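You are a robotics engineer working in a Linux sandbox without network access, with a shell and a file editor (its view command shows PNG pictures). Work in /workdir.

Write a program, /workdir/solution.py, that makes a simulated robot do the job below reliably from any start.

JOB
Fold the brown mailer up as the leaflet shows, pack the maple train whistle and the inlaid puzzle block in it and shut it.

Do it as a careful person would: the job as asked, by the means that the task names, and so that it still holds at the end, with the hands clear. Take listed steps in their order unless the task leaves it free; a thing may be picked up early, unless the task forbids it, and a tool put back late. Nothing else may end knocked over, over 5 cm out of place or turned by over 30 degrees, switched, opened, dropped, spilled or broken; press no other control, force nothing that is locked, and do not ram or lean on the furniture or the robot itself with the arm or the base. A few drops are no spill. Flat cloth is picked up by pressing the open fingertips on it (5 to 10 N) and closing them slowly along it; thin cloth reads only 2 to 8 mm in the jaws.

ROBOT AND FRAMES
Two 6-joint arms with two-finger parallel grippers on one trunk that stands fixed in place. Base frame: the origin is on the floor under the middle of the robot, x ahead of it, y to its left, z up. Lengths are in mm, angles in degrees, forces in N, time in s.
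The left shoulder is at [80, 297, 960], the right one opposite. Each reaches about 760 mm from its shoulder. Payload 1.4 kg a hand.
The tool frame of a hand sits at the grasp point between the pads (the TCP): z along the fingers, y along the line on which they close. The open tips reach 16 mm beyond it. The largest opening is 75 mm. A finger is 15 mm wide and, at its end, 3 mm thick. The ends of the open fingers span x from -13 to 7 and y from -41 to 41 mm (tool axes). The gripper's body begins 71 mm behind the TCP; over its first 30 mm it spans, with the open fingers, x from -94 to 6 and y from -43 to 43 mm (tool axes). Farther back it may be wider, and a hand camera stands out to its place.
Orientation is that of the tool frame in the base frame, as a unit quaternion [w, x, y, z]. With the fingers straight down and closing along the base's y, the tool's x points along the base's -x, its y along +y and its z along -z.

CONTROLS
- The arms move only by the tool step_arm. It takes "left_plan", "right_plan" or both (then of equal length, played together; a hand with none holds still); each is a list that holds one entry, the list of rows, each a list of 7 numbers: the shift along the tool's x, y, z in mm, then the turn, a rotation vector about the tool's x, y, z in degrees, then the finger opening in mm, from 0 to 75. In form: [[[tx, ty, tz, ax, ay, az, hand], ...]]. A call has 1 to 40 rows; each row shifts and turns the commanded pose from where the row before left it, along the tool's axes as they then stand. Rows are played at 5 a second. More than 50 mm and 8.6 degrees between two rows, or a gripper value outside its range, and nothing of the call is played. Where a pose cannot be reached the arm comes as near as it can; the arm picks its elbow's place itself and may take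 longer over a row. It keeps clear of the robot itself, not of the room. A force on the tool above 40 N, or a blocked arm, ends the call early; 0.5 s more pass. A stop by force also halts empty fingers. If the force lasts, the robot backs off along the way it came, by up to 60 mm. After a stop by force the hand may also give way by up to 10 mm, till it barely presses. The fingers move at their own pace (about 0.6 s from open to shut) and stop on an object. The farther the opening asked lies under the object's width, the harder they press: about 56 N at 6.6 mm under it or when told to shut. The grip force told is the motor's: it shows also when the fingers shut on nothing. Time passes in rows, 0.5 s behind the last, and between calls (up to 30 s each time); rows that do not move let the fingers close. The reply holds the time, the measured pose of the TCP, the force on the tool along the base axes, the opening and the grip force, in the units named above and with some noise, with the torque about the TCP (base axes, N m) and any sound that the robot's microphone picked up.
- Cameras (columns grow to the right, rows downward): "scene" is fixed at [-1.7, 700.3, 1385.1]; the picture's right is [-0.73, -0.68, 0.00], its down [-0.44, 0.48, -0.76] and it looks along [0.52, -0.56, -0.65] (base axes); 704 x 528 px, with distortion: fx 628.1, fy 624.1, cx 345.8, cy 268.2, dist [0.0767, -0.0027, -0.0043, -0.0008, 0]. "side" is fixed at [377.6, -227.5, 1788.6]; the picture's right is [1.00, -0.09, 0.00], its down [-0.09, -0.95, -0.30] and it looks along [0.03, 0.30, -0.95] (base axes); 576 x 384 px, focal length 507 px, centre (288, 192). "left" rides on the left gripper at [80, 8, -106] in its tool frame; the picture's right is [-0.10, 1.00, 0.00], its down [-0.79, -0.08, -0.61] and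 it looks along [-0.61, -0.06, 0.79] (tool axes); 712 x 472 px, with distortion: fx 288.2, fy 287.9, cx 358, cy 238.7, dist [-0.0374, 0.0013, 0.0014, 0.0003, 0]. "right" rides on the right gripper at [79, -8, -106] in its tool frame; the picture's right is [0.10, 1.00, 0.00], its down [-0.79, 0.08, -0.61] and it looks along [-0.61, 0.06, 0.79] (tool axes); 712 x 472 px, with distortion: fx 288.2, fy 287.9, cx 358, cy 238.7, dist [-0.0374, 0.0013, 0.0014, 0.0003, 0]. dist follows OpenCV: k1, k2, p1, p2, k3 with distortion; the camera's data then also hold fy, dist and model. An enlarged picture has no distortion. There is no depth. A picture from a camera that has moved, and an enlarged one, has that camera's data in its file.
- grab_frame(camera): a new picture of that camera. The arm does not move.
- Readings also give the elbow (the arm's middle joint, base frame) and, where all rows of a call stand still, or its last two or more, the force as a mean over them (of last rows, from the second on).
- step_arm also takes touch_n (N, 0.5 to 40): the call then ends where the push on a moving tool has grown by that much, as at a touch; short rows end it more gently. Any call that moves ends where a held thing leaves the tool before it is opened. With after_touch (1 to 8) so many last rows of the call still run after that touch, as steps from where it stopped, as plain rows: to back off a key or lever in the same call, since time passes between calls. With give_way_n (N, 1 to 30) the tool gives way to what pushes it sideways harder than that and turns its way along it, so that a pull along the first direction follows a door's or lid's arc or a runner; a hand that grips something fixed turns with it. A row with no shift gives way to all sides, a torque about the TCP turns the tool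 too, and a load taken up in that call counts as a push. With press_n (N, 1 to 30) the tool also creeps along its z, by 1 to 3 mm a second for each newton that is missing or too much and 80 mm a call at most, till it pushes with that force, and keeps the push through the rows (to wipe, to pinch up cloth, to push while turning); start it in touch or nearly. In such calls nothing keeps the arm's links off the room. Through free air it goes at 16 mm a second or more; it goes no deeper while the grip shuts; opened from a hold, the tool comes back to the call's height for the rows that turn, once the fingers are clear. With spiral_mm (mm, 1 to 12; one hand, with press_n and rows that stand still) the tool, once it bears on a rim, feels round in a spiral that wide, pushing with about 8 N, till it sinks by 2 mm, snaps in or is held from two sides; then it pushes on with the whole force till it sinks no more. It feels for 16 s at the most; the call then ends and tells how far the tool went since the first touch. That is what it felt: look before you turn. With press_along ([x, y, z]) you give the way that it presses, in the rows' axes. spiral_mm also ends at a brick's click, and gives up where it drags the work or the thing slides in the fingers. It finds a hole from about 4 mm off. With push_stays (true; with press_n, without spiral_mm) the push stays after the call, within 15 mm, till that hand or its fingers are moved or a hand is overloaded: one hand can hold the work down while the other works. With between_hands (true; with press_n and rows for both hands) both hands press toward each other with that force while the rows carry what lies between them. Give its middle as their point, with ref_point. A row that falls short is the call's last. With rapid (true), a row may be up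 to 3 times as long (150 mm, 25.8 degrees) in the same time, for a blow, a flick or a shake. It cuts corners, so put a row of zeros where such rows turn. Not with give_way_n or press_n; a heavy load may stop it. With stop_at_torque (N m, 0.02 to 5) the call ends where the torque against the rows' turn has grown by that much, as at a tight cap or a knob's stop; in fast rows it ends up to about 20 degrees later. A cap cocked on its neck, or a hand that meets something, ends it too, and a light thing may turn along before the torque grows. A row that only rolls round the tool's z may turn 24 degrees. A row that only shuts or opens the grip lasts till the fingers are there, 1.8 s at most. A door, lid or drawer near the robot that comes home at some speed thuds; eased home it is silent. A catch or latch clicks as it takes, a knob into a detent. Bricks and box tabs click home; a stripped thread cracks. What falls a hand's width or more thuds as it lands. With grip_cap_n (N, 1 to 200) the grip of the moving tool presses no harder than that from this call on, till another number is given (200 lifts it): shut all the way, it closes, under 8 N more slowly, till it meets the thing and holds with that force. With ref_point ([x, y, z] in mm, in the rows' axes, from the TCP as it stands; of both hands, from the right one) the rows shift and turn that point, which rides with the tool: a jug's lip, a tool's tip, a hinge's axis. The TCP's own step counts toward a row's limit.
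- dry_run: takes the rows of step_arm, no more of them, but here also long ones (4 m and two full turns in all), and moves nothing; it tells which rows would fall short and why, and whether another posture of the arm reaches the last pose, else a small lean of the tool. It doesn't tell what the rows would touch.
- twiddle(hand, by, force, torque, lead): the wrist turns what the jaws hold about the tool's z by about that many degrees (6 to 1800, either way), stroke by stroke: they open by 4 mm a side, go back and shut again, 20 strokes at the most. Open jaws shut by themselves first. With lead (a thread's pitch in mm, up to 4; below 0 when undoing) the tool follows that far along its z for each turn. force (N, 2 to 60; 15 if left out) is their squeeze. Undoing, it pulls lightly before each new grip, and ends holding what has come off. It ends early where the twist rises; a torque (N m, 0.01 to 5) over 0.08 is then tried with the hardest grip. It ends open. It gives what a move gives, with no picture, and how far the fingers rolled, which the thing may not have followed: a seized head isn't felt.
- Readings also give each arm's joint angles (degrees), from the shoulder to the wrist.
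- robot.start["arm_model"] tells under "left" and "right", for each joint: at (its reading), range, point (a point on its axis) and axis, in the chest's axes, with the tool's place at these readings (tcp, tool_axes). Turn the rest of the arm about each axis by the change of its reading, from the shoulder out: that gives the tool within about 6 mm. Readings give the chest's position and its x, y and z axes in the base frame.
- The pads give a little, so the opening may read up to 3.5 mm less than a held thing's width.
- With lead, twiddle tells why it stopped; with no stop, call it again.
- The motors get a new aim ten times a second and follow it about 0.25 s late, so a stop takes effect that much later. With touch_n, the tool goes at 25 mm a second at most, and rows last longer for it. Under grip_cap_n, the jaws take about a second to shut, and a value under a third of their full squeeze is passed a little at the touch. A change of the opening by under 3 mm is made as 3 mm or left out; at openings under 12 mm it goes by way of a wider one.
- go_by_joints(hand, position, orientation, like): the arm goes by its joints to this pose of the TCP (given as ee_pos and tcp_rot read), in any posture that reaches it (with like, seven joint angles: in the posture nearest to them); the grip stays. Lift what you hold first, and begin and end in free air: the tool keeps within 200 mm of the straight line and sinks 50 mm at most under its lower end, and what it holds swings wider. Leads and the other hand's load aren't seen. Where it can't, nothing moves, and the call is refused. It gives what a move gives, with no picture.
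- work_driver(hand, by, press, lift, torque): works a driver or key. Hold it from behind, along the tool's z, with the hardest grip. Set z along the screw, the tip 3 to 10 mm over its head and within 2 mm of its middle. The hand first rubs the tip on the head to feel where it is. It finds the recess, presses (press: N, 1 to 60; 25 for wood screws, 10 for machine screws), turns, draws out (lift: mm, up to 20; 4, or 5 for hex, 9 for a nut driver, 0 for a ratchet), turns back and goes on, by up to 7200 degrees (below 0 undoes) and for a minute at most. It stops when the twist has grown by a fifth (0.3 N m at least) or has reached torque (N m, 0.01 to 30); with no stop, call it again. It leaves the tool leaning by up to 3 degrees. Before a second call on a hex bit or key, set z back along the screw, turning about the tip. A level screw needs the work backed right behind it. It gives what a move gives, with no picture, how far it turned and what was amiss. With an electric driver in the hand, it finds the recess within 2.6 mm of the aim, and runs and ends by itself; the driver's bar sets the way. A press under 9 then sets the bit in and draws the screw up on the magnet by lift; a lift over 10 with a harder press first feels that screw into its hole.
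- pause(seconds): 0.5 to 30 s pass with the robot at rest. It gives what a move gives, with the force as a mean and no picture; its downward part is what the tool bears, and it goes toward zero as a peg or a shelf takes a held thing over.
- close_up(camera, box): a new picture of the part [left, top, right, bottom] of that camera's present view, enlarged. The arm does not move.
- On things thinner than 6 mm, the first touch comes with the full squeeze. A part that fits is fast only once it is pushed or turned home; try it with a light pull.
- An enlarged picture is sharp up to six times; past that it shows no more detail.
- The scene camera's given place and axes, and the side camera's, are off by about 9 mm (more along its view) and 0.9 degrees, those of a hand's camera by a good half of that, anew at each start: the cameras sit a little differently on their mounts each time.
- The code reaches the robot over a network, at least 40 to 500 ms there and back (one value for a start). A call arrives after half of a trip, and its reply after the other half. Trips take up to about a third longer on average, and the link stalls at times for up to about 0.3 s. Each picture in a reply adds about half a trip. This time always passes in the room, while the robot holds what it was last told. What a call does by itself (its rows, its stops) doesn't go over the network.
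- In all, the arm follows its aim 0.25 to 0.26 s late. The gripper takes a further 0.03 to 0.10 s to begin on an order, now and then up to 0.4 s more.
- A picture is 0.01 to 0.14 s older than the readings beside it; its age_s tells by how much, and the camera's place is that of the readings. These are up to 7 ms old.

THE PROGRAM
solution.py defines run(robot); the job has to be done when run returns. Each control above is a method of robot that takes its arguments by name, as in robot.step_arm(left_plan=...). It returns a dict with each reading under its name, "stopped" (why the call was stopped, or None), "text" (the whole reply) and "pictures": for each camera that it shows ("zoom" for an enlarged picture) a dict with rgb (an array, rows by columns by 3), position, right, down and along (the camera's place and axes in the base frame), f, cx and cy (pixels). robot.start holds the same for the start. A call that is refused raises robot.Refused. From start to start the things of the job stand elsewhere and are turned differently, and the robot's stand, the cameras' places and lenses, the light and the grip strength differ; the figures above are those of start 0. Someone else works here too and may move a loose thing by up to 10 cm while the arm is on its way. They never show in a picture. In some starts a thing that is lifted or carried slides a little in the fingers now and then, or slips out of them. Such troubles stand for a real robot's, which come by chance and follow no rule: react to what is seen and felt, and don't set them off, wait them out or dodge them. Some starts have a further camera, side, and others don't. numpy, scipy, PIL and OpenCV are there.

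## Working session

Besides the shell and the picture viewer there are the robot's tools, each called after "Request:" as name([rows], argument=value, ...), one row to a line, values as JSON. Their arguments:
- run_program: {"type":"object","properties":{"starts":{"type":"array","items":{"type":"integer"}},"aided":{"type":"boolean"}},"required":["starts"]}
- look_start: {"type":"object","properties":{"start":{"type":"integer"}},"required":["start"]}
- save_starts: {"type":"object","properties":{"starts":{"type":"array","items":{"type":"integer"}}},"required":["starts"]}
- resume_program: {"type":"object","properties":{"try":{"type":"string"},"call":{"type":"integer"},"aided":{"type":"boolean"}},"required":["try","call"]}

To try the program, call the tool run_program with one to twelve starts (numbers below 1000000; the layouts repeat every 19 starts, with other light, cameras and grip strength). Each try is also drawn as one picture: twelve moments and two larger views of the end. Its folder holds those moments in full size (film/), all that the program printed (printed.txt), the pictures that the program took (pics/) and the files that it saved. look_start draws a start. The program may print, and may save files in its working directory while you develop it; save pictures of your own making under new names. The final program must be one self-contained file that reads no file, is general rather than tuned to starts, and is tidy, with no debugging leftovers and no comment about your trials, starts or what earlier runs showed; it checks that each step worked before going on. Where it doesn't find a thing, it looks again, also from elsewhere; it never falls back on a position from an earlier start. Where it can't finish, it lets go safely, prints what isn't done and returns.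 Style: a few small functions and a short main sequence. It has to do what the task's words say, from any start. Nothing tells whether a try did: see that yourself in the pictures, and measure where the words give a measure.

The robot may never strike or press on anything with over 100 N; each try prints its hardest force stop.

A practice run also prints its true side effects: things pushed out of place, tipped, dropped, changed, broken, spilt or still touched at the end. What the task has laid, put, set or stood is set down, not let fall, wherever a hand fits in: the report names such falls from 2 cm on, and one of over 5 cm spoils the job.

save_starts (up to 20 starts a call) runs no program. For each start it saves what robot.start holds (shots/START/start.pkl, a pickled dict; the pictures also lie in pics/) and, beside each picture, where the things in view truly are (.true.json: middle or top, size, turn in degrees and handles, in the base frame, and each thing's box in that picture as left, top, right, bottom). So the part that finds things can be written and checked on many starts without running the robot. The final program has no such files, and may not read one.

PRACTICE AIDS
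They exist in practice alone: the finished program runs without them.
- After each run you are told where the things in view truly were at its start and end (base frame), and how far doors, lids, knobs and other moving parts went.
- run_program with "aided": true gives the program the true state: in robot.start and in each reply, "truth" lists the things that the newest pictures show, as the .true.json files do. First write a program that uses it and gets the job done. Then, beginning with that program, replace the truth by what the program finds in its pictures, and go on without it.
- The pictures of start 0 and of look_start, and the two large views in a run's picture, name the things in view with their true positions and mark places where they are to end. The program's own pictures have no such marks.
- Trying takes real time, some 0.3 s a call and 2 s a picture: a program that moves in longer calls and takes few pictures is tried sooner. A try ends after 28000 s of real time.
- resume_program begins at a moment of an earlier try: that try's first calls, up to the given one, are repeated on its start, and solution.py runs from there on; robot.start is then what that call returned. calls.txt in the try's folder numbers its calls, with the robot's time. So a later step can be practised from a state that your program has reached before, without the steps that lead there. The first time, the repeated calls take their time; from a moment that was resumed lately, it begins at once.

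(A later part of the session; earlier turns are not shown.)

Request:
run_program(starts=[5707,5710,5715,5717,5718,5726], aided=true)

```text
start 5707: the program ran to its end; ended at 2881 s after 805 calls; force stops 0; side effects: none; picture: runs/084_start5707/film.png
truly, at the start (base frame, mm): brown mailer middle [264.0, 111.0, 741.0], turned -87.0 degrees; maple train whistle middle [251.0, -220.0, 752.0], turned -139.0 degrees; brown mailer inside top [268.0, 112.0, 743.0], turned -87.0 degrees; inlaid puzzle block middle [305.0, -288.0, 752.0], turned -146.0 degrees; order tray middle [279.0, -255.0, 746.0], turned -142.0 degrees; brown mailer right inner wall middle [272.0, -81.0, 741.0], turned to 0.0 degrees (shut 90.0, open 0.0); brown mailer right wall top middle [271.0, -49.0, 741.0], turned to 0.0 degrees (shut 90.0, open 0.0); brown mailer right outer wall middle [269.0, -16.0, 741.0], turned to -0.0 degrees (shut 90.0, open 0.0); brown mailer front wall middle [175.0, 107.0, 741.0], turned to 0.0 degrees (shut 90.0, open 0.0); brown mailer back wall middle [352.0, 115.0, 741.0], turned to -0.0 degrees (shut 90.0, open 0.0); brown mailer right front ear middle [182.0, -13.0, 741.0], turned to -0.0 degrees (shut 90.0, open 0.0); brown mailer right back ear middle [356.0, -6.0, 741.0], turned to 0.0 degrees (shut 90.0, open 0.0); brown mailer right lid wing middle [445.0, 11.0, 741.0], turned to 0.0 degrees (shut 90.0, open 0.0); brown mailer left outer wall middle [258.0, 239.0, 741.0], turned to -0.0 degrees (shut 90.0, open 0.0); brown mailer lid middle [439.0, 119.0, 741.0], turned to -0.0 degrees (shut 90.0, open 0.0); brown mailer left front ear middle [171.0, 228.0, 741.0], turned to -0.0 degrees (shut 90.0, open 0.0)
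truly, at the end (base frame, mm): brown mailer middle [390.0, 129.0, 741.0], turned -94.0 degrees; maple train whistle middle [423.0, 121.0, 751.0], turned -90.0 degrees; brown mailer inside top [394.0, 129.0, 743.0], turned -94.0 degrees; inlaid puzzle block middle [369.0, 98.0, 751.0], turned -95.0 degrees; order tray middle [278.0, -254.0, 746.0], turned -142.0 degrees; brown mailer left lid wing middle [395.0, 211.0, 819.0], turned to 102.8 degrees (shut 90.0, open 0.0); brown mailer left wall top middle [397.0, 224.0, 800.0], turned to 91.6 degrees (shut 90.0, open 0.0); brown mailer left front ear middle [364.0, 226.0, 769.0], turned to 89.5 degrees (shut 90.0, open 0.0); brown mailer tuck flap middle [332.0, 133.0, 860.0], turned to 56.2 degrees (shut 90.0, open 0.0); brown mailer left outer wall middle [397.0, 227.0, 771.0], turned to 89.5 degrees (shut 90.0, open 0.0); brown mailer left inner wall middle [397.0, 220.0, 771.0], turned to 87.8 degrees (shut 90.0, open 0.0); brown mailer left back ear middle [429.0, 221.0, 769.0], turned to 89.5 degrees (shut 90.0, open 0.0); brown mailer lid middle [402.0, 128.0, 835.0], turned to 52.6 degrees (shut 90.0, open 0.0); brown mailer front wall middle [331.0, 133.0, 771.0], turned to 90.5 degrees (shut 90.0, open 0.0)
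truly, parts that move: brown mailer right inner wall turns from 90 (shut) to 0 (open) degrees: 0 at the start, 0 to 110.4 on the way, 89.8 at the end; brown mailer right wall top turns from 90 (shut) to 0 (open) degrees: 0 at the start, 0 to 92.1 on the way, 89.5 at the end; brown mailer right outer wall turns from 90 (shut) to 0 (open) degrees: -0 at the start, -0.1 to 90.5 on the way, 89.5 at the end; brown mailer front wall turns from 90 (shut) to 0 (open) degrees: 0 at the start, -1.7 to 137.4 on the way, 90.5 at the end; brown mailer back wall turns from 90 (shut) to 0 (open) degrees: -0 at the start, -0.6 to 146.8 on the way, 90.6 at the end; brown mailer right front ear turns from 90 (shut) to 0 (open) degrees: -0 at the start, -3.8 to 161.6 on the way, 89.5 at the end; brown mailer right back ear turns from 90 (shut) to 0 (open) degrees: 0 at the start, -25.7 to 153.8 on the way, 89.5 at the end; brown mailer right lid wing turns from 90 (shut) to 0 (open) degrees: 0 at the start, -2.1 to 172 on the way, 103.5 at the end
UNFINISHED the lid is not shut lid=55 tuck=56 LW=103 RW=172 | [390. 128.  -4.] z741 t0

start 5710: the program ran to its end; ended at 2236 s after 684 calls; force stops 0; side effects: none; picture: runs/084_start5710/film.png
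truly, at the start (base frame, mm): brown mailer middle [467.0, 205.0, 741.0], turned -58.0 degrees; maple train whistle middle [543.0, -120.0, 752.0], turned 130.0 degrees; brown mailer inside top [470.0, 207.0, 743.0], turned -58.0 degrees; inlaid puzzle block middle [473.0, -172.0, 752.0], turned 123.0 degrees; brown mailer front wall middle [392.0, 158.0, 741.0], turned to 0.0 degrees (shut 90.0, open 0.0); brown mailer left front ear middle [328.0, 261.0, 741.0], turned to -0.0 degrees (shut 90.0, open 0.0); brown mailer left outer wall middle [398.0, 313.0, 741.0], turned to -0.0 degrees (shut 90.0, open 0.0); brown mailer left wall top middle [381.0, 341.0, 741.0], turned to 0.0 degrees (shut 90.0, open 0.0); brown mailer right front ear middle [457.0, 56.0, 741.0], turned to -0.0 degrees (shut 90.0, open 0.0); brown mailer left inner wall middle [364.0, 368.0, 741.0], turned to 0.0 degrees (shut 90.0, open 0.0); brown mailer right outer wall middle [535.0, 97.0, 741.0], turned to -0.0 degrees (shut 90.0, open 0.0); brown mailer back wall middle [542.0, 252.0, 741.0], turned to -0.0 degrees (shut 90.0, open 0.0); brown mailer left back ear middle [476.0, 354.0, 741.0], turned to 0.0 degrees (shut 90.0, open 0.0); brown mailer right wall top middle [552.0, 69.0, 741.0], turned to 0.0 degrees (shut 90.0, open 0.0); brown mailer right back ear middle [605.0, 149.0, 741.0], turned to 0.0 degrees (shut 90.0, open 0.0); brown mailer right inner wall middle [570.0, 41.0, 741.0], turned to 0.0 degrees (shut 90.0, open 0.0)
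truly, at the end (base frame, mm): brown mailer middle [388.0, 82.0, 741.0], turned -89.0 degrees; maple train whistle middle [423.0, 79.0, 751.0], turned 94.0 degrees; brown mailer inside top [392.0, 82.0, 743.0], turned -89.0 degrees; inlaid puzzle block middle [369.0, 55.0, 751.0], turned 90.0 degrees; brown mailer left wall top middle [387.0, 177.0, 801.0], turned to 88.6 degrees (shut 90.0, open 0.0); brown mailer left front ear middle [354.0, 177.0, 770.0], turned to 89.5 degrees (shut 90.0, open 0.0); brown mailer left outer wall middle [387.0, 181.0, 771.0], turned to 89.5 degrees (shut 90.0, open 0.0); brown mailer left inner wall middle [387.0, 174.0, 772.0], turned to 90.7 degrees (shut 90.0, open 0.0); brown mailer left lid wing middle [387.0, 164.0, 777.0], turned to 103.2 degrees (shut 90.0, open 0.0); brown mailer left back ear middle [420.0, 178.0, 769.0], turned to 89.5 degrees (shut 90.0, open 0.0)
truly, parts that move: brown mailer front wall turns from 90 (shut) to 0 (open) degrees: 0 at the start, -0.4 to 137.5 on the way, 89.1 at the end; brown mailer left front ear turns from 90 (shut) to 0 (open) degrees: -0 at the start, -33.9 to 156.9 on the way, 89.5 at the end; brown mailer left outer wall turns from 90 (shut) to 0 (open) degrees: -0 at the start, -0.1 to 90.5 on the way, 89.5 at the end; brown mailer left wall top turns from 90 (shut) to 0 (open) degrees: 0 at the start, 0 to 90.6 on the way, 88.6 at the end; brown mailer right front ear turns from 90 (shut) to 0 (open) degrees: -0 at the start, -4.1 to 160 on the way, 89.5 at the end; brown mailer left inner wall turns from 90 (shut) to 0 (open) degrees: 0 at the start, 0 to 111.8 on the way, 90.7 at the end; brown mailer right outer wall turns from 90 (shut) to 0 (open) degrees: -0 at the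 start, -0.2 to 90.5 on the way, 89.5 at the end; brown mailer back wall turns from 90 (shut) to 0 (open) degrees: -0 at the start, -0.7 to 147.9 on the way, 91.3 at the end
DONE lid=91 tuck=88 LW=103 RW=103 | [388.  82.   1.] z741 t0

start 5715: the program ran to its end; ended at 2465 s after 669 calls; force stops 0; side effects: none; picture: runs/084_start5715/film.png
truly, at the start (base frame, mm): brown mailer middle [418.0, 30.0, 741.0], turned -86.0 degrees; maple train whistle middle [463.0, -294.0, 752.0], turned 124.0 degrees; brown mailer inside top [422.0, 31.0, 743.0], turned -86.0 degrees; inlaid puzzle block middle [389.0, -339.0, 752.0], turned 117.0 degrees; order tray middle [425.0, -318.0, 746.0], turned 121.0 degrees; brown mailer right inner wall middle [431.0, -162.0, 741.0], turned to 0.0 degrees (shut 90.0, open 0.0); brown mailer right front ear middle [339.0, -96.0, 741.0], turned to -0.0 degrees (shut 90.0, open 0.0); brown mailer right wall top middle [429.0, -130.0, 741.0], turned to 0.0 degrees (shut 90.0, open 0.0); brown mailer front wall middle [330.0, 24.0, 741.0], turned to 0.0 degrees (shut 90.0, open 0.0); brown mailer right outer wall middle [427.0, -97.0, 741.0], turned to -0.0 degrees (shut 90.0, open 0.0); brown mailer left front ear middle [323.0, 145.0, 741.0], turned to -0.0 degrees (shut 90.0, open 0.0); brown mailer left outer wall middle [409.0, 158.0, 741.0], turned to -0.0 degrees (shut 90.0, open 0.0); brown mailer right back ear middle [513.0, -84.0, 741.0], turned to 0.0 degrees (shut 90.0, open 0.0); brown mailer left wall top middle [407.0, 191.0, 741.0], turned to 0.0 degrees (shut 90.0, open 0.0); brown mailer left inner wall middle [405.0, 223.0, 741.0], turned to 0.0 degrees (shut 90.0, open 0.0); brown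 mailer back wall middle [507.0, 37.0, 741.0], turned to -0.0 degrees (shut 90.0, open 0.0)
truly, at the end (base frame, mm): brown mailer middle [364.0, 75.0, 741.0], turned -96.0 degrees; maple train whistle middle [398.0, 66.0, 751.0], turned -98.0 degrees; brown mailer inside top [368.0, 74.0, 743.0], turned -96.0 degrees; inlaid puzzle block middle [339.0, 52.0, 751.0], turned 82.0 degrees; order tray middle [427.0, -316.0, 746.0], turned 121.0 degrees; brown mailer left wall top middle [375.0, 169.0, 801.0], turned to 89.0 degrees (shut 90.0, open 0.0); brown mailer left front ear middle [342.0, 173.0, 770.0], turned to 89.5 degrees (shut 90.0, open 0.0); brown mailer left outer wall middle [375.0, 173.0, 771.0], turned to 89.5 degrees (shut 90.0, open 0.0); brown mailer left inner wall middle [374.0, 166.0, 772.0], turned to 90.3 degrees (shut 90.0, open 0.0); brown mailer left lid wing middle [373.0, 156.0, 777.0], turned to 103.2 degrees (shut 90.0, open 0.0); brown mailer left back ear middle [407.0, 166.0, 769.0], turned to 89.5 degrees (shut 90.0, open 0.0)
truly, parts that move: brown mailer right inner wall turns from 90 (shut) to 0 (open) degrees: 0 at the start, 0 to 105.3 on the way, 87.2 at the end; brown mailer right front ear turns from 90 (shut) to 0 (open) degrees: -0 at the start, -4.3 to 160.7 on the way, 89.5 at the end; brown mailer right wall top turns from 90 (shut) to 0 (open) degrees: 0 at the start, 0 to 94 on the way, 92.1 at the end; brown mailer front wall turns from 90 (shut) to 0 (open) degrees: 0 at the start, -0.3 to 137.7 on the way, 89.2 at the end; brown mailer right outer wall turns from 90 (shut) to 0 (open) degrees: -0 at the start, -0.1 to 90.4 on the way, 89.5 at the end; brown mailer left front ear turns from 90 (shut) to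 0 (open) degrees: -0 at the start, -34.2 to 152.8 on the way, 89.5 at the end; brown mailer left outer wall turns from 90 (shut) to 0 (open) degrees: -0 at the start, -0 to 90.4 on the way, 89.5 at the end; brown mailer right back ear turns from 90 (shut) to 0 (open) degrees: 0 at the start, -26.4 to 150.2 on the way, 89.5 at the end
DONE lid=91 tuck=88 LW=103 RW=103 | [364.  75.  -6.] z741 t0

start 5717: the program ran to its end; ended at 2462 s after 757 calls; force stops 0; side effects: none; picture: runs/084_start5717/film.png
truly, at the start (base frame, mm): brown mailer middle [472.0, 242.0, 741.0], turned -129.0 degrees; maple train whistle middle [500.0, -187.0, 752.0], turned -30.0 degrees; brown mailer inside top [475.0, 240.0, 743.0], turned -129.0 degrees; inlaid puzzle block middle [547.0, -113.0, 752.0], turned -37.0 degrees; brown mailer right front ear middle [328.0, 203.0, 741.0], turned to -0.0 degrees (shut 90.0, open 0.0); brown mailer front wall middle [404.0, 298.0, 741.0], turned to 0.0 degrees (shut 90.0, open 0.0); brown mailer right outer wall middle [392.0, 143.0, 741.0], turned to -0.0 degrees (shut 90.0, open 0.0); brown mailer right wall top middle [371.0, 117.0, 741.0], turned to 0.0 degrees (shut 90.0, open 0.0); brown mailer right inner wall middle [351.0, 92.0, 741.0], turned to 0.0 degrees (shut 90.0, open 0.0); brown mailer right back ear middle [464.0, 93.0, 741.0], turned to 0.0 degrees (shut 90.0, open 0.0); brown mailer left front ear middle [481.0, 391.0, 741.0], turned to -0.0 degrees (shut 90.0, open 0.0); brown mailer back wall middle [541.0, 186.0, 741.0], turned to -0.0 degrees (shut 90.0, open 0.0); brown mailer left outer wall middle [553.0, 342.0, 741.0], turned to -0.0 degrees (shut 90.0, open 0.0); brown mailer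 left wall top middle [573.0, 367.0, 741.0], turned to 0.0 degrees (shut 90.0, open 0.0); brown mailer right lid wing middle [541.0, 46.0, 741.0], turned to 0.0 degrees (shut 90.0, open 0.0); brown mailer left back ear middle [616.0, 281.0, 741.0], turned to 0.0 degrees (shut 90.0, open 0.0)
truly, at the end (base frame, mm): brown mailer middle [396.0, 69.0, 741.0], turned -89.0 degrees; maple train whistle middle [432.0, 64.0, 751.0], turned 93.0 degrees; brown mailer inside top [400.0, 69.0, 743.0], turned -89.0 degrees; inlaid puzzle block middle [382.0, 42.0, 751.0], turned 91.0 degrees; brown mailer left wall top middle [394.0, 164.0, 801.0], turned to 89.5 degrees (shut 90.0, open 0.0); brown mailer left front ear middle [360.0, 163.0, 770.0], turned to 89.5 degrees (shut 90.0, open 0.0); brown mailer left outer wall middle [394.0, 167.0, 771.0], turned to 89.5 degrees (shut 90.0, open 0.0); brown mailer left inner wall middle [394.0, 160.0, 772.0], turned to 89.8 degrees (shut 90.0, open 0.0); brown mailer left lid wing middle [394.0, 151.0, 777.0], turned to 103.2 degrees (shut 90.0, open 0.0); brown mailer left back ear middle [426.0, 164.0, 769.0], turned to 89.5 degrees (shut 90.0, open 0.0)
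truly, parts that move: brown mailer right front ear turns from 90 (shut) to 0 (open) degrees: -0 at the start, -4.5 to 161.5 on the way, 89.5 at the end; brown mailer front wall turns from 90 (shut) to 0 (open) degrees: 0 at the start, 0 to 137.8 on the way, 89.1 at the end; brown mailer right outer wall turns from 90 (shut) to 0 (open) degrees: -0 at the start, -0.4 to 90.5 on the way, 89.5 at the end; brown mailer right wall top turns from 90 (shut) to 0 (open) degrees: 0 at the start, 0 to 88.5 on the way, 88.1 at the end; brown mailer right inner wall turns from 90 (shut) to 0 (open) degrees: 0 at the start, 0 to 107.7 on the way, 91.2 at the end; brown mailer right back ear turns from 90 (shut) to 0 (open) degrees: 0 at the start, -24.5 to 157 on the way, 89.5 at the end; brown mailer left front ear turns from 90 (shut) to 0 (open) degrees: -0 at the start, -29.2 to 150.2 on the way, 89.5 at the end; brown mailer back wall turns from 90 (shut) to 0 (open) degrees: -0 at the start, -0.5 to 146.4 on the way, 91.3 at the end
DONE lid=91 tuck=89 LW=103 RW=103 | [396.  69.   1.] z741 t0

start 5718: the program ran to its end; ended at 2213 s after 687 calls; force stops 1, the hardest at 40 N; side effects: none; picture: runs/084_start5718/film.png
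truly, at the start (base frame, mm): brown mailer middle [276.0, 164.0, 741.0], turned -64.0 degrees; maple train whistle middle [346.0, -246.0, 752.0], turned -117.0 degrees; brown mailer inside top [279.0, 166.0, 743.0], turned -64.0 degrees; inlaid puzzle block middle [421.0, -289.0, 752.0], turned -124.0 degrees; brown mailer right outer wall middle [332.0, 50.0, 741.0], turned to -0.0 degrees (shut 90.0, open 0.0); brown mailer right back ear middle [407.0, 94.0, 741.0], turned to 0.0 degrees (shut 90.0, open 0.0); brown mailer right wall top middle [347.0, 20.0, 741.0], turned to 0.0 degrees (shut 90.0, open 0.0); brown mailer back wall middle [355.0, 204.0, 741.0], turned to -0.0 degrees (shut 90.0, open 0.0); brown mailer right front ear middle [251.0, 17.0, 741.0], turned to -0.0 degrees (shut 90.0, open 0.0); brown mailer front wall middle [196.0, 125.0, 741.0], turned to 0.0 degrees (shut 90.0, open 0.0); brown mailer right inner wall middle [361.0, -9.0, 741.0], turned to 0.0 degrees (shut 90.0, open 0.0); brown mailer right lid wing middle [482.0, 145.0, 741.0], turned to 0.0 degrees (shut 90.0, open 0.0); brown mailer lid middle [433.0, 242.0, 741.0], turned to -0.0 degrees (shut 90.0, open 0.0); brown mailer left outer wall middle [219.0, 279.0, 741.0], turned to -0.0 degrees (shut 90.0, open 0.0); brown mailer left back ear middle [300.0, 312.0, 741.0], turned to 0.0 degrees (shut 90.0, open 0.0); brown mailer left front ear middle [144.0, 234.0, 741.0], turned to -0.0 degrees (shut 90.0, open 0.0)
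truly, at the end (base frame, mm): brown mailer middle [355.0, 78.0, 741.0], turned -92.0 degrees; maple train whistle middle [389.0, 70.0, 751.0], turned -90.0 degrees; brown mailer inside top [359.0, 78.0, 743.0], turned -92.0 degrees; inlaid puzzle block middle [332.0, 53.0, 751.0], turned -91.0 degrees; order tray middle [385.0, -268.0, 746.0], turned -119.0 degrees; brown mailer left wall top middle [358.0, 173.0, 801.0], turned to 89.2 degrees (shut 90.0, open 0.0); brown mailer left front ear middle [325.0, 174.0, 770.0], turned to 89.5 degrees (shut 90.0, open 0.0); brown mailer left outer wall middle [358.0, 176.0, 771.0], turned to 89.5 degrees (shut 90.0, open 0.0); brown mailer left inner wall middle [358.0, 169.0, 772.0], turned to 90.1 degrees (shut 90.0, open 0.0); brown mailer left lid wing middle [358.0, 160.0, 777.0], turned to 103.3 degrees (shut 90.0, open 0.0); brown mailer left back ear middle [390.0, 172.0, 769.0], turned to 89.5 degrees (shut 90.0, open 0.0)
truly, parts that move: brown mailer right outer wall turns from 90 (shut) to 0 (open) degrees: -0 at the start, -0.2 to 90.5 on the way, 89.5 at the end; brown mailer right back ear turns from 90 (shut) to 0 (open) degrees: 0 at the start, -26.2 to 153.8 on the way, 89.5 at the end; brown mailer right wall top turns from 90 (shut) to 0 (open) degrees: 0 at the start, 0 to 93.9 on the way, 91.9 at the end; brown mailer back wall turns from 90 (shut) to 0 (open) degrees: -0 at the start, -0.3 to 146.9 on the way, 91.3 at the end; brown mailer right front ear turns from 90 (shut) to 0 (open) degrees: -0 at the start, -2.6 to 161.2 on the way, 89.5 at the end; brown mailer front wall turns from 90 (shut) to 0 (open) degrees: 0 at the start, -2 to 136.4 on the way, 89.1 at the end; brown mailer right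 inner wall turns from 90 (shut) to 0 (open) degrees: 0 at the start, 0 to 110.6 on the way, 87.4 at the end; brown mailer right lid wing turns from 90 (shut) to 0 (open) degrees: 0 at the start, -1.9 to 172 on the way, 103.3 at the end
DONE lid=91 tuck=89 LW=103 RW=103 | [355.  78.  -2.] z741 t0

start 5726: the program ran to its end; ended at 2768 s after 847 calls; force stops 0; side effects: none; picture: runs/084_start5726/film.png
truly, at the start (base frame, mm): brown mailer middle [264.0, 111.0, 741.0], turned -87.0 degrees; maple train whistle middle [251.0, -220.0, 752.0], turned -139.0 degrees; brown mailer inside top [268.0, 112.0, 743.0], turned -87.0 degrees; inlaid puzzle block middle [305.0, -288.0, 752.0], turned -146.0 degrees; order tray middle [279.0, -255.0, 746.0], turned -142.0 degrees; brown mailer right inner wall middle [272.0, -81.0, 741.0], turned to 0.0 degrees (shut 90.0, open 0.0); brown mailer right wall top middle [271.0, -49.0, 741.0], turned to 0.0 degrees (shut 90.0, open 0.0); brown mailer front wall middle [175.0, 107.0, 741.0], turned to 0.0 degrees (shut 90.0, open 0.0); brown mailer back wall middle [352.0, 115.0, 741.0], turned to -0.0 degrees (shut 90.0, open 0.0); brown mailer right outer wall middle [269.0, -16.0, 741.0], turned to -0.0 degrees (shut 90.0, open 0.0); brown mailer right front ear middle [182.0, -13.0, 741.0], turned to -0.0 degrees (shut 90.0, open 0.0); brown mailer right back ear middle [356.0, -6.0, 741.0], turned to 0.0 degrees (shut 90.0, open 0.0); brown mailer left outer wall middle [258.0, 239.0, 741.0], turned to -0.0 degrees (shut 90.0, open 0.0); brown mailer left front ear middle [171.0, 228.0, 741.0], turned to -0.0 degrees (shut 90.0, open 0.0); brown mailer left back ear middle [345.0, 236.0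, 741.0], turned to 0.0 degrees (shut 90.0, open 0.0); brown mailer right lid wing middle [445.0, 11.0, 741.0], turned to 0.0 degrees (shut 90.0, open 0.0)
truly, at the end (base frame, mm): brown mailer middle [399.0, 129.0, 741.0], turned -92.0 degrees; maple train whistle middle [431.0, 122.0, 751.0], turned -91.0 degrees; brown mailer inside top [403.0, 129.0, 743.0], turned -92.0 degrees; inlaid puzzle block middle [379.0, 98.0, 751.0], turned -91.0 degrees; order tray middle [275.0, -250.0, 746.0], turned -142.0 degrees; brown mailer left lid wing middle [400.0, 211.0, 818.0], turned to 102.9 degrees (shut 90.0, open 0.0); brown mailer left wall top middle [402.0, 224.0, 801.0], turned to 88.7 degrees (shut 90.0, open 0.0); brown mailer left front ear middle [369.0, 225.0, 769.0], turned to 89.5 degrees (shut 90.0, open 0.0); brown mailer left outer wall middle [402.0, 228.0, 771.0], turned to 89.5 degrees (shut 90.0, open 0.0); brown mailer tuck flap middle [341.0, 131.0, 860.0], turned to 56.2 degrees (shut 90.0, open 0.0); brown mailer left inner wall middle [402.0, 220.0, 772.0], turned to 90.6 degrees (shut 90.0, open 0.0); brown mailer left back ear middle [435.0, 223.0, 769.0], turned to 89.5 degrees (shut 90.0, open 0.0); brown mailer lid middle [412.0, 129.0, 835.0], turned to 53.1 degrees (shut 90.0, open 0.0); brown mailer front wall middle [341.0, 131.0, 771.0], turned to 90.5 degrees (shut 90.0, open 0.0)
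truly, parts that move: brown mailer right inner wall turns from 90 (shut) to 0 (open) degrees: 0 at the start, 0 to 110.7 on the way, 87.9 at the end; brown mailer right wall top turns from 90 (shut) to 0 (open) degrees: 0 at the start, 0 to 93.9 on the way, 91.4 at the end; brown mailer front wall turns from 90 (shut) to 0 (open) degrees: 0 at the start, -1 to 137.2 on the way, 90.5 at the end; brown mailer back wall turns from 90 (shut) to 0 (open) degrees: -0 at the start, -0.5 to 147 on the way, 90.5 at the end; brown mailer right outer wall turns from 90 (shut) to 0 (open) degrees: -0 at the start, -0.6 to 90.4 on the way, 89.5 at the end; brown mailer right front ear turns from 90 (shut) to 0 (open) degrees: -0 at the start, -3.6 to 161.7 on the way, 89.5 at the end; brown mailer right back ear turns from 90 (shut) to 0 (open) degrees: 0 at the start, -26.5 to 152 on the way, 89.5 at the end; brown mailer left outer wall turns from 90 (shut) to 0 (open) degrees: -0 at the start, -0 to 90.4 on the way, 89.5 at the end
UNFINISHED the lid is not shut lid=55 tuck=56 LW=103 RW=172 | [399. 128.  -2.] z743 t1
```

```bash
cd /workdir; for r in 084_start5707 084_start5726; do sed -n '/MARK close/,$p' runs/$r/log.txt | cut -c1-175 | sed 's/ z741 t0//' | head -34; done; grep -h ">> .*stopped" runs/084*/log.txt | cut -c1-120; grep "back up" runs/08[04]*/log.txt | cut -c6-50
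```

```text
MARK close 664 t=2466 lid=-3 tuck=45 LW=104 RW=172 | [346.  64.   3.] z742 t1 11:55
plan steadied close_lid left 24 cost 4.5
[666] glance 91/129 [ 0.4 -1.   1. ] 
[680] roll l[ 59.8   7.8 166.2] F[-3  2  2] w43/1 r[ 63.6 -53.5 127.3] F[ 3 -2 -2] w6/24 tuck=111 LW=104 RW=172 | [353.  63.   3.] z745 t2
[681] vee l[ 49.7   6.1 161.2] F[4 0 4] w39/1 r[ 61.5 -55.3 123.3] F[-2 -1  1] w6/24 tuck=114 LW=104 RW=172 | [351.  65.   2.] z743 t1
[683] crease tuck 116
[687] unrolled r[  38.3 -126.6  135.7] F[-2  1  0] w75/0 lid=5 tuck=106 LW=103 RW=104 | [353.  67.   3.]
back up 1.0466784571094057
[693] close l[ 18.8   7.7 149.3] F[ 3 -2  4] w39/1 r[ 65.7 -15.7  45.8] F[-2  0  1] w0/45 lid=17 tuck=108 LW=103 RW=103 | [352.  68.   3.]
[694] close l[ 10.2   7.6 141.5] F[ 3 -2  5] w39/1 r[ 64.9 -15.4  44.3] F[3 0 0] w0/45 lid=23 tuck=111 LW=103 RW=103 | [352.  68.   3.]
[695] close l[  3.3   8.  133.5] F[ 1 -1  4] w39/2 r[ 64.5 -15.4  42.9] F[4 0 0] w0/45 lid=30 tuck=114 LW=103 RW=103 | [352.  68.   3.]
[696] close l[ -4.    8.4 124.3] F[ 1 -1  4] w39/2 r[ 63.3 -15.9  43. ] F[ 0 -1  1] w0/45 lid=37 tuck=116 LW=103 RW=103 | [352.  68.   3.]
[697] close l[-11.2   8.6 114.1] F[-1 -1  4] w39/3 r[ 62.7 -14.9  43.2] F[ 1 -1  0] w0/45 lid=45 tuck=116 LW=103 RW=103 | [352.  68.   3.]
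[698] close l[-17.    8.3 103.8] F[-3  0  5] w39/4 r[ 62.6 -14.9  41.7] F[ 1 -1  0] w0/44 lid=52 tuck=116 LW=103 RW=103 | [352.  68.   3.]
[699] close l[-21.3   7.3  88.9] F[-7  2  7] w40/6 r[ 62.8 -14.6  41.6] F[ 2 -1  1] w0/44 lid=63 tuck=116 LW=103 RW=103 | [352.  68.   3.] z742 t0
[700] close l[-38.4   2.7  87.5] F[-1  1  2] w50/1 r[ 63.9 -15.3  41.4] F[1 0 0] w0/45 lid=68 tuck=76 LW=103 RW=103 | [347.  66.   3.]
[701] close l[-41.1   3.3  81.6] F[-1  1  2] w50/1 r[ 63.3 -15.9  40.6] F[ 2  1 -1] w0/44 lid=75 tuck=69 LW=103 RW=103 | [347.  66.   3.]
[702] close l[-43.3   3.7  71.7] F[0 0 3] w50/1 r[ 63.2 -15.8  40.6] F[2 0 0] w0/44 lid=82 tuck=68 LW=103 RW=103 | [347.  66.   3.]
[703] close l[-43.8   3.8  68.4] F[-1  1  6] w50/0 r[ 60.7 -16.8  38.7] F[0 0 0] w0/44 lid=85 tuck=60 LW=103 RW=103 | [347.  66.   3.]
[704] close l[-44.    4.8  66. ] F[-1  0 11] w50/0 r[ 60.7 -16.8  38.7] F[0 0 0] w0/45 lid=86 tuck=54 LW=103 RW=103 | [347.  66.   3.]
[705] close l[-45.1   4.  127.8] F[ 0  0 -2] w50/0 r[ 60.7 -16.7  38.8] F[0 0 0] w0/45 lid=51 tuck=58 LW=103 RW=103 | [337.  74.   3.]
[715] t=2599 seen 0.49 lid=53 tuck=58 LW=104 RW=105 | [341.  73.   3.] !! off [-4.2 -0.9  0.6] 
--- steadied left close_lid
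plan steadied flatten right 10 cost 6.9
[717] glance 125/297 [-1.6 -1.2 -0.3] 
[729] roll r[  2.4 -58.5 106.7] F[ 0 -2  2] w2/58 l[-102.2  395.6  258.1] F[ 0 -2  0] w75/0 lid=52 tuck=58 LW=103 RW=172 | [345.  97.   1.] z742 t0
[734] t=2668 seen 0.49 lid=53 tuck=57 LW=104 RW=172 | [350.  97.  -0.] 
--- steadied left close_lid
MARK close 734 t=2668 lid=52 tuck=58 LW=103 RW=172 | [345.  98.   0.] z742 t0 11:57
plan steadied close_lid left 24 cost 3.4
[737] glance 59/182 [-0.3  0.4 -0.4] 
[748] roll l[-30.1   2.5 113.9] F[-6  1  1] w44/2 r[-12.2 -75.1 108.3] F[ 4  0 -1] w2/58 lid=52 tuck=116 LW=103 RW=172 | [345. 102.  -4.] z742 t1
[749] vee l[-10.1  -2.1 104.5] F[-4  2  4] w38/2 r[  0.3 -79.8 106. ] F[ 1  0 -1] w2/58 lid=53 tuck=115 LW=103 RW=172 | [359.  98.  -7.]
[751] crease tuck 118
MARK close 706 t=2386 lid=-3 tuck=45 LW=104 RW=172 | [354.  64.   3.] z742 t0 11:54
plan steadied close_lid left 24 cost 4.3
[708] glance 61/122 [-0.1 -0.6  0.9] !! off [ 1.4 -4.6  0.6] 
[723] roll l[ 56.3   6.4 163.7] F[0 0 4] w43/1 r[ 58.7 -53.7 117.9] F[ 1 -1 -4] w6/24 tuck=112 LW=104 RW=172 | [358.  66.   2.] z743 t1
[724] vee l[ 46.7   5.5 157.8] F[ 5 -1  5] w40/1 r[ 59.5 -55.3 115.3] F[-2 -1  0] w6/24 tuck=116 LW=104 RW=172 | [358.  67.   2.] z742 t0
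[726] crease tuck 117
[730] unrolled r[  36.7 -124.7  120.4] F[-2  1  1] w75/0 lid=6 tuck=110 LW=103 RW=104 | [361.  67.   4.]
back up 3.2728886741813055
[735] close l[ 21.9   6.7 148. ] F[ 3 -1  4] w38/2 r[ 67.1 -14.5  48.1] F[-3 -1  1] w0/44 lid=15 tuck=113 LW=103 RW=103 | [361.  68.   4.]
[736] close l[ 14.1   6.6 142. ] F[ 2 -1  5] w38/2 r[ 65.3 -14.4  45. ] F[3 1 0] w0/45 lid=21 tuck=114 LW=103 RW=103 | [361.  68.   4.]
[737] close l[  5.7   6.9 133.6] F[ 1 -1  5] w38/3 r[ 64.7 -13.9  45.5] F[0 0 0] w0/45 lid=28 tuck=116 LW=103 RW=103 | [361.  68.   4.]
[738] close l[ -1.1   7.8 126.4] F[-1 -1  5] w38/3 r[ 63.9 -13.5  46.2] F[-1 -1  0] w0/44 lid=35 tuck=116 LW=103 RW=103 | [361.  68.   4.]
[739] close l[ -9.1   7.3 116.5] F[-3  0  6] w39/4 r[ 63.2 -13.2  44.9] F[5 1 0] w0/44 lid=43 tuck=116 LW=103 RW=103 | [361.  68.   4.]
[740] close l[-15.6   7.1 105.6] F[-5  2  7] w39/6 r[ 62.9 -13.3  43.2] F[4 0 0] w0/44 lid=51 tuck=116 LW=103 RW=103 | [361.  67.   4.]
[741] close l[-19.8   5.7  90.4] F[-6  1  6] w39/6 r[ 64.2 -12.8  45.7] F[4 0 0] w0/44 lid=62 tuck=116 LW=103 RW=103 | [362.  67.   4.]
[742] close l[-37.6   3.2  86.7] F[-1  1  2] w50/1 r[ 64.  -15.1  44.7] F[-4 -1  0] w0/44 lid=68 tuck=75 LW=103 RW=103 | [357.  66.   4.]
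[743] close l[-40.4   3.8  80.7] F[-1  0  2] w50/0 r[ 64.1 -15.   44.7] F[-3 -1  1] w0/45 lid=75 tuck=69 LW=103 RW=103 | [357.  66.   4.]
[744] close l[-42.4   3.8  71.2] F[ 0 -1  3] w50/0 r[ 63.8 -14.5  44.8] F[1 0 0] w0/44 lid=82 tuck=69 LW=103 RW=103 | [357.  66.   4.]
[745] close l[-43.1   3.4  67.8] F[0 0 6] w50/0 r[ 62.4 -15.1  43.4] F[3 1 0] w0/45 lid=85 tuck=60 LW=103 RW=103 | [357.  66.   4.]
[746] close l[-43.5   4.5  64.8] F[ 0  0 11] w50/0 r[ 62.4 -15.1  43.4] F[2 1 0] w0/45 lid=86 tuck=54 LW=103 RW=103 | [357.  66.   4.]
[747] close l[-45.7   5.5 124.3] F[ 0  0 -2] w50/0 r[ 62.3 -15.1  43.4] F[ 2  0 -1] w0/44 lid=51 tuck=58 LW=103 RW=103 | [345.  75.   3.]
[757] t=2506 seen 0.50 lid=52 tuck=59 LW=103 RW=105 | [346.  74.   3.] 
--- steadied left close_lid
plan steadied flatten right 10 cost 6.6
[759] glance 151/291 [-1.6 -1.3 -0.1] 
[771] roll r[  3.2 -57.9 107.3] F[ 0 -2  1] w3/58 l[-107.   393.6  260.5] F[ 0 -2 -2] w75/0 lid=52 tuck=58 LW=103 RW=172 | [354.  99.   1.] z743 t1
[776] t=2570 seen 0.50 lid=53 tuck=57 LW=105 RW=172 | [357.  98.   0.] !! off [ 0.2 -4.4 -0.1] 
--- steadied left close_lid
MARK close 776 t=2570 lid=52 tuck=58 LW=103 RW=172 | [355. 100.   1.] z743 t1 11:56
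plan steadied close_lid left 24 cost 3.4
[779] glance 56/163 [-0.2  0.3 -0.6] !! off [ 0.2 -4.6 -0. ] 
[790] roll l[-30.3   1.2 112.8] F[-5  2  2] w43/1 r[-11.3 -75.3 107.5] F[4 1 0] w3/58 lid=53 tuck=116 LW=103 RW=172 | [353. 103.  -1.] z743 t1
[791] vee l[-12.2  -0.7 103.4] F[-4  2  4] w38/2 r[ -0.  -78.8 106.2] F[ 0 -1  0] w3/58 lid=54 tuck=115 LW=103 RW=172 | [366.  98.  -4.] z742 t0
[793] crease tuck 116
   >> 43 stopped in row 4 (left hand): the force on the tool passed its limit at 40 N (the readings are from after the s
   >> 394 stopped in row 7 (right hand): the arm was blocked; the commanded pose is now the measured one
080_start3801/log.txt:back up 0.7520991476126
080_start3802/log.txt:back up 0.7447871532883
080_start3803/log.txt:back up 0.7594731103158
080_start3804/log.txt:back up 0.7618249426485
080_start3806/log.txt:back up 0.7657004075526
080_start3807/log.txt:back up 154.92977534616
080_start3809/log.txt:back up 0.8143708428937
080_start3811/log.txt:back up 0.7574496390092
080_start3812/log.txt:back up 0.7607289621942
080_start3813/log.txt:back up 0.8264639725417
080_start3814/log.txt:back up 1.3078496255186
080_start3815/log.txt:back up 0.7563114484047
084_start5707/log.txt:back up 1.0466784571094
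084_start5707/log.txt:back up 0.5437617293731
084_start5710/log.txt:back up 0.7582891503226
084_start5715/log.txt:back up 0.7694956173315
084_start5717/log.txt:back up 0.9261860504072
084_start5718/log.txt:back up 0.9041786714500
084_start5726/log.txt:back up 3.2728886741813
084_start5726/log.txt:back up 0.6263802982018
```

```bash
cd /workdir; grep -E "^(666|667|668|669|680|681|693|696|698|699|700) .* l goal" runs/084_start5707/trace.txt | cut -c1-260 | sed "s/\['[a-z_]*', '[a-z_]*'\]//"; echo; grep -E "^(641|642|643|653|665|668|670|671|672) .* l goal" runs/081_start3807/trace.txt | sed "s/\['[a-z_]*', '[a-z_]*'\]//" | cut -c1-260; for r in runs/08[04]*; do echo $(basename $r) $(sed -n '/MARK close/,$p' $r/log.txt | grep "close l" | head -8 | tail -2 | sed -E 's/.*close l(\[[^]]*\]) F(\[[^]]*\]).*lid=([0-9]+) tuck=([0-9]+).*\| (\[[^]]*\]).*/\1 \2 \3 \4 \5/'); done
```

```text
667  l goal [ 23.5  35.   58.2  78.7  60.9 -58. ] cmd [ 0.1 -0.  -0.   0.2 -0.3 -0.3] got [ 0.5  0.8 -2.1  1.8 -0.1 -0.7] real [-0.  -0.1  0.2 -0.2  0.1  0. ] F [-3.  0. -1.] T [0.05, -0.03, 0.02] w52
668  l goal [ 23.5  35.   58.2  78.7  60.9 -58. ] cmd [-0.3 -0.6  1.6 -1.3 -0.2  0.3] got [ 0.3  0.6 -0.9  0.7  0.  -0.4] real [-0.  -0.1  0.  -0.1 -0.  -0. ] F [ 0. -0.  1.] T [0.04, -0.01, -0.01] w52
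669  l goal [ 23.5  35.   58.2  78.7  60.9 -58. ] cmd [-0.6 -1.2  2.3 -1.9 -0.3  0.6] got [ 0.1  0.5  0.2 -0.  -0.2 -0.4] real [-0.   0.1 -0.2  0.2 -0.1 -0. ] F [ 1. -1.  0.] T [0.04, -0.03, 0.0] w52
680  l goal [ 27.   28.5  83.3  58.3  61.6 -54.2] cmd [-1.  -1.3  2.5 -3.5  3.   0.6] got [-0.6 -1.1  0.9 -0.   1.   0.8] real [ 0.   0.  -0.   0.1 -0.  -0.1] F [-3.  2.  2.] T [-0.05, 0.11, 0.01] w43
681  l goal [ 27.7  26.6  86.9  56.3  61.7 -53.4] cmd [-0.2 -0.7  3.7  1.7  1.2  1.7] got [-0.5 -1.   1.2 -0.6  0.6  0.3] real [ 0.1 -0.1  0.  -0.1  0.1  0.1] F [4. 0. 4.] T [-0.07, -0.05, -0.01] w39
693  l goal [ 30.8  17.9 100.7  44.5  65.9 -51.1] cmd [-0.4 -0.6  3.7  1.2  1.5  1.5] got [-0.3 -0.2  1.3  1.5 -0.6  0.7] real [ 0.  -0.1  0.1 -0.1  0.1  0.1] F [ 3. -1.  4.] T [0.01, 0.1, -0.03] w39
696  l goal [ 38.7   6.5 125.6  20.6  75.3 -46.4] cmd [-1.4 -0.9  2.9 -1.9  3.8  0.6] got [-1.1 -1.2  1.2 -1.3  1.2 -0.1] real [-0.   0.1 -0.1  0.1 -0.1  0. ] F [ 1. -1.  4.] T [-0.03, 0.07, -0.03] w39
698  l goal [ 45.6   4.2 141.4  -1.3  86.  -45.1] cmd [-1.9 -1.4  1.9 -3.2  4.7  0.3] got [-1.4 -2.6  1.  -0.6  1.3 -0.3] real [ 0.  -0.   0.  -0.1  0.   0. ] F [-3. -0.  5.] T [0.04, 0.05, -0.03] w39
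699  l goal [ 48.9   6.6 147.7 -13.6  91.6 -45.4] cmd [-2.1 -1.   1.4 -3.9  5.1 -0.2] got [-1.3 -2.7  1.  -0.5  1.2 -0.2] real [-0.1 -0.  -0.   0.  -0.1  0.1] F [-7.  2.  7.] T [0.0, 0.0, -0.04] w40
700  l goal [ 40.8   9.5 132.1  13.7  73.5 -43. ] cmd [-0.9 -1.1  2.  -0.2 -0.1  1.5] got [-0.4 -1.9  1.  -0.9  0.9  0.4] real [ 0.   0.   0.  -0.  -0.1 -0. ] F [-1.  1.  2.] T [0.01, -0.12, 0.0] w50

641  l goal [ 24.1  33.   61.3  74.7  62.4 -60. ] cmd [ 0.2 -0.3 -0.   0.2 -0.3 -0.3] got [ 0.2 -0.8  1.6 -1.4  0.1  0.3] real [-0.   0.1 -0.1 -0.  -0.  -0.1] F [ 3. -2.  2.] T [0.04, 0.07, 0.02] w52
642  l goal [ 24.1  33.   61.3  74.7  62.4 -60. ] cmd [ 0.   0.4 -1.3  1.2 -0.4 -0.5] got [ 0.1 -0.3  0.5 -0.3  0.1  0.2] real [-0.  -0.  -0.1  0.1 -0.  -0.1] F [-3.  1. -2.] T [0.01, -0.02, 0.05] w52
643  l goal [ 25.6  33.4  65.7  69.1  62.8 -58.3] cmd [ 0.   0.6 -1.1  0.9  0.1  0.1] got [ 0.1 -0.1 -0.1  0.1  0.1  0. ] real [-0.   0.1 -0.2  0.1 -0.  -0.1] F [-1.  1.  1.] T [-0.01, 0.03, 0.0] w52
665  l goal [ 30.1  19.8  98.8  44.5  65.8 -54.1] cmd [0.2 1.7 0.8 3.5 1.3 0.3] got [ 0.3  1.2 -0.1  2.3 -0.   0.5] real [ 0.  0.  0. -0.  0.  0.] F [ 2. -0.  6.] T [0.0, -0.03, -0.01] w37
668  l goal [ 37.1   8.7 123.8  20.2  74.5 -50.1] cmd [-0.8  1.4 -0.1  0.4  3.4 -0.6] got [-0.4  0.9 -0.9  1.5  0.9 -0.3] real [-0.  -0.   0.1 -0.1 -0.1 -0. ] F [-2.  0.  7.] T [-0.01, 0.0, -0.03] w38
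670  l goal [ 43.1   6.3 139.4  -1.5  83.9 -49.1] cmd [-1.2  0.7 -1.2 -1.   4.2 -0.9] got [-0.5  0.7 -0.9  0.7  1.2 -0.2] real [-0.  -0.1  0.1 -0.   0.1  0. ] F [-5.  1.  6.] T [-0.02, 0.04, -0.02] w38
671  l goal [ 45.9   8.3 145.6 -13.5  88.8 -49.4] cmd [-1.4  1.2 -1.7 -1.7  4.5 -1.5] got [-0.5  1.2 -1.2  0.   1.4 -0.2] real [-0.  -0.1  0.   0.  -0.  -0. ] F [-6.  1.  6.] T [0.02, 0.04, 0.0] w38
672  l goal [ 38.5  11.9 129.   15.1  72.1 -47.1] cmd [-0.2  1.1 -1.   2.4 -0.5  0.3] got [-0.   0.9 -1.1 -0.9  0.9 -0.3] real [-0.1  0.   0.   0.  -0.  -0. ] F [-1.  1.  2.] T [0.04, -0.13, 0.02] w51
080_start3801 [-23.5 5.3 78. ] [-7 2 7] 70 116 [386. 70. 1.] [-35.9 -0.6 81.8] [-1 2 2] 70 103 [380. 67. 0.]
080_start3802 [-21.3 -0.2 84. ] [-6 1 7] 66 116 [394. 71. -1.] [-31.5 -2.4 86.2] [-1 1 3] 66 103 [391. 70. -1.]
080_start3803 [-21.7 2.7 78.9] [-8 1 7] 71 116 [403. 100. 2.] [-30.8 -0.4 82.3] [1 1 3] 70 103 [400. 100. 1.]
080_start3804 [-24.1 4.7 80. ] [-6 1 7] 68 116 [395. 111. 3.] [-32. 0.7 83.7] [-1 1 3] 68 103 [394. 111. 2.]
080_start3806 [-25.4 5.4 84.3] [-6 1 7] 67 116 [384. 70. 1.] [-36.7 0.4 86.4] [-1 1 3] 68 103 [381. 70. 1.]
080_start3807 [-16.6 10.7 75.9] [-4 1 5] 73 116 [405. 80. 1.] [-35.2 -1.1 79.5] [-1 1 2] 74 101 [400. 79. 2.]
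080_start3809 [-23.2 2.5 81.2] [-6 1 6] 70 116 [379. 68. 4.] [-33.6 -1.8 85. ] [-1 1 2] 69 103 [377. 67. 3.]
080_start3811 [-23.7 1.8 79.9] [-7 1 7] 70 116 [386. 76. -1.] [-31.6 -2.2 84.9] [0 1 2] 68 103 [385. 76. -1.]
080_start3812 [-25.1 8.5 78.3] [-4 0 5] 70 116 [394. 76. 3.] [-38.1 4. 81.4] [0 1 2] 71 102 [391. 75. 3.]
080_start3813 [-24.2 4.9 77.9] [-7 1 6] 72 116 [393. 112. 2.] [-30.6 -0.6 83.4] [-1 2 3] 70 102 [392. 111. 1.]
080_start3814 [-23.3 11.8 72.3] [-6 1 6] 75 116 [390. 74. 0.] [-39.8 6.3 78.3] [0 1 2] 74 101 [380. 69. 0.]
080_start3815 [-21.4 -0.8 86.2] [-7 2 7] 67 116 [396. 69. 1.] [-30.8 -4.4 88.3] [0 1 3] 66 103 [395. 69. 1.]
084_start5707 [-21.3 7.3 88.9] [-7 2 7] 63 116 [352. 68. 3.] [-38.4 2.7 87.5] [-1 1 2] 68 76 [347. 66. 3.]
084_start5710 [-18.2 3.1 82.1] [-7 2 7] 68 116 [406. 76. 1.] [-30.2 -4.5 85. ] [-2 1 2] 67 103 [401. 74. 1.]
084_start5715 [-17.4 29.4 82.4] [-5 2 6] 74 116 [379. 73. -6.] [-38.5 24. 82.7] [-1 0 3] 75 101 [370. 69. -8.]
084_start5717 [-22. 4.2 76.5] [-7 2 7] 70 116 [406. 65. 1.] [-31.3 -1.8 82.6] [-1 2 3] 68 103 [404. 64. 1.]
084_start5718 [-20.4 5.4 84.4] [-6 2 7] 69 116 [367. 69. 0.] [-32.5 -1.6 86.8] [-1 1 3] 66 103 [369. 68. -2.]
084_start5726 [-19.8 5.7 90.4] [-6 1 6] 62 116 [362. 67. 4.] [-37.6 3.2 86.7] [-1 1 2] 68 75 [357. 66. 4.]
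```

```bash
cd /workdir; for r in 084_start5707; do sed -n '/\[751\]/,$p' runs/$r/log.txt | cut -c1-175 | sed 's/ z741 t0//' | head -22; done;  grep -B3 -A2 ">> .*stopped" runs/084*/log.txt | cut -c6-190; grep MARK runs/084_start57{07,26}/log.txt | grep -E "close|bend" | cut -c1-60
```

```text
[751] crease tuck 118
[755] unrolled r[ -42.5 -141.8  108.5] F[-1  1 -2] w75/0 lid=62 tuck=80 LW=103 RW=103 | [377.  99.  -1.]
back up 0.5437617293731594
[761] close l[-8.1 -5.  96.6] F[ 1 -1  0] w38/0 r[50.4 -1.7 67.6] F[2 1 5] w0/44 lid=84 tuck=65 LW=103 RW=103 | [379.  99.  -1.]
[762] close l[-9.5 -4.4 93.1] F[ 2 -2 -1] w38/0 r[48.2 -2.9 67.5] F[0 0 5] w0/45 lid=84 tuck=64 LW=103 RW=103 | [379.  99.  -1.]
[763] close l[-9.8 -4.8 91. ] F[ 2 -2  0] w38/0 r[47.  -3.1 67.5] F[0 0 5] w0/44 lid=84 tuck=64 LW=103 RW=103 | [379.  99.  -1.]
[764] close l[-10.2  -5.6  89. ] F[ 2 -1  0] w38/0 r[46.2 -3.5 67.7] F[4 1 5] w0/45 lid=84 tuck=64 LW=103 RW=103 | [379.  99.  -1.]
[765] close l[-10.1  -5.7  86.9] F[1 0 1] w38/0 r[44.1 -3.6 67.7] F[ 0 -1  5] w0/44 lid=84 tuck=63 LW=103 RW=103 | [379.  99.  -1.]
[766] close l[-10.3  -6.8  85.8] F[0 0 1] w38/0 r[43.9 -3.6 67.7] F[3 1 5] w0/45 lid=85 tuck=63 LW=103 RW=103 | [379.  99.  -1.]
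[767] close l[-10.6  -6.5  83.3] F[1 0 1] w38/0 r[40.7 -5.3 68. ] F[-2 -1  5] w0/45 lid=85 tuck=63 LW=103 RW=103 | [379.  99.  -1.]
[768] close l[-49.1   4.1  74.3] F[-3  2  0] w50/0 r[59.8 -4.7 66.7] F[-1  0  5] w0/44 lid=85 tuck=62 LW=103 RW=103 | [379.  99.  -1.]
[769] close l[-50.6   2.8  69.9] F[-3  2  1] w50/0 r[60.2 -4.5 66.6] F[-1  0  5] w0/44 lid=85 tuck=62 LW=103 RW=103 | [379.  99.  -1.]
[770] close l[-50.5   1.8  67.3] F[-1  0  6] w50/0 r[61.2 -4.6 65.9] F[-1  0  5] w0/44 lid=86 tuck=57 LW=103 RW=103 | [379.  99.  -1.]
[771] close l[-50.5   2.1  66.7] F[-2  1 10] w50/0 r[61.2 -4.5 65.7] F[-1  0  4] w0/45 lid=86 tuck=54 LW=103 RW=103 | [379.  99.  -1.]
[772] close l[-50.7   1.7  65.5] F[-2  0 16] w50/0 r[61.4 -4.6 65.6] F[-1  0  4] w0/45 lid=86 tuck=49 LW=103 RW=103 | [379.  99.  -1.]
[773] close l[-46.7  -0.4 119.6] F[ 1 -1 -1] w50/0 r[61.3 -4.6 65.7] F[1 1 5] w0/44 lid=86 tuck=50 LW=103 RW=103 | [379.  99.  -1.]
[783] t=2798 seen 0.49 lid=55 tuck=56 LW=104 RW=105 | [385.  99.  -1.] 
--- steadied left close_lid
plan steadied flatten right 10 cost 12.0
[785] glance 118/286 [-0.6 -0.9 -0.3] 
[797] roll r[  0.3 -56.1 104. ] F[-1 -2  0] w2/58 l[-176.1  359.8  257.2] F[0 0 0] w75/0 lid=55 tuck=56 LW=103 RW=172 | [388. 127.  -3.] z742 t0
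[802] t=2867 seen 0.49 lid=56 tuck=57 LW=104 RW=172 | [395. 124.  -4.] !! off [-3.1 -4.   0.6] 
084_start5718/log.txt---- raise_wall back
084_start5718/log.txt-plan lift_ear pry left 8 cost 5.2
084_start5718/log.txt-[40] glance 219/206 [-0.1  0.1  0.4] 
084_start5718/log.txt:   >> 43 stopped in row 4 (left hand): the force on the tool passed its limit at 40 N (the readings are from after the stop); the commanded pose is now the measure
084_start5718/log.txt-[45] caught l[ 82.4 124.6   0.3] F[ 0  3 18] w55/8  | [275. 167.  26.] z742 t0
084_start5718/log.txt-[46] leant l[ 82.6 101.8  15.3] F[1 0 8] w34/0 Lb=24 | [275. 164.  25.] z742 t0

084_start5726/log.txt-[391] lean 0 r[ -6.9 -98.2  25.3] F[4 2 7] w8/58 LO=90 LT=78 LI=101 Lf=90 Lb=90 RO=90 RT=72 RI=108 Rf=90 Rb=90 | [367. 181.  20.] z742 t0
084_start5726/log.txt-[392] lean 2 r[  -9.6 -100.3   23.5] F[-2 -1 15] w9/58 LO=90 LT=78 LI=101 Lf=90 Lb=90 RO=90 RT=74 RI=107 Rf=90 Rb=90 | [367. 180.  20.] z741 t0
084_start5726/log.txt-[393] lean 4 r[ -10.  -101.1   23.2] F[-2 -2 18] w9/58 LO=90 LT=78 LI=101 Lf=90 Lb=90 RO=90 RT=76 RI=105 Rf=90 Rb=90 | [367. 180.  20.] z741 t0
084_start5726/log.txt:   >> 394 stopped in row 7 (right hand): the arm was blocked; the commanded pose is now the measured one
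084_start5726/log.txt-[394] lean 6 r[  0.5 -87.3  28.2] F[-2 -2 20] w9/58 LO=90 LT=78 LI=101 Lf=90 Lb=90 RO=90 RT=72 RI=108 Rf=90 Rb=90 | [372. 192.  20.] z743 t1
084_start5726/log.txt-[397] away r[ -60.6 -107.8   86. ] F[2 2 0] w39/0 LO=90 LT=78 LI=101 Lf=90 Lb=90 RO=90 RT=76 RI=104 Rf=90 Rb=90 | [365. 173.  18.] z741 t0
runs/084_start5707/log.txt:MARK bend_flaps 640 t=2381 tuck=4
runs/084_start5707/log.txt:MARK close 664 t=2466 lid=-3 tuck
runs/084_start5707/log.txt:MARK close 734 t=2668 lid=52 tuck
runs/084_start5726/log.txt:MARK bend_flaps 680 t=2307 tuck=4
runs/084_start5726/log.txt:MARK close 706 t=2386 lid=-3 tuck
runs/084_start5726/log.txt:MARK close 776 t=2570 lid=52 tuck
```

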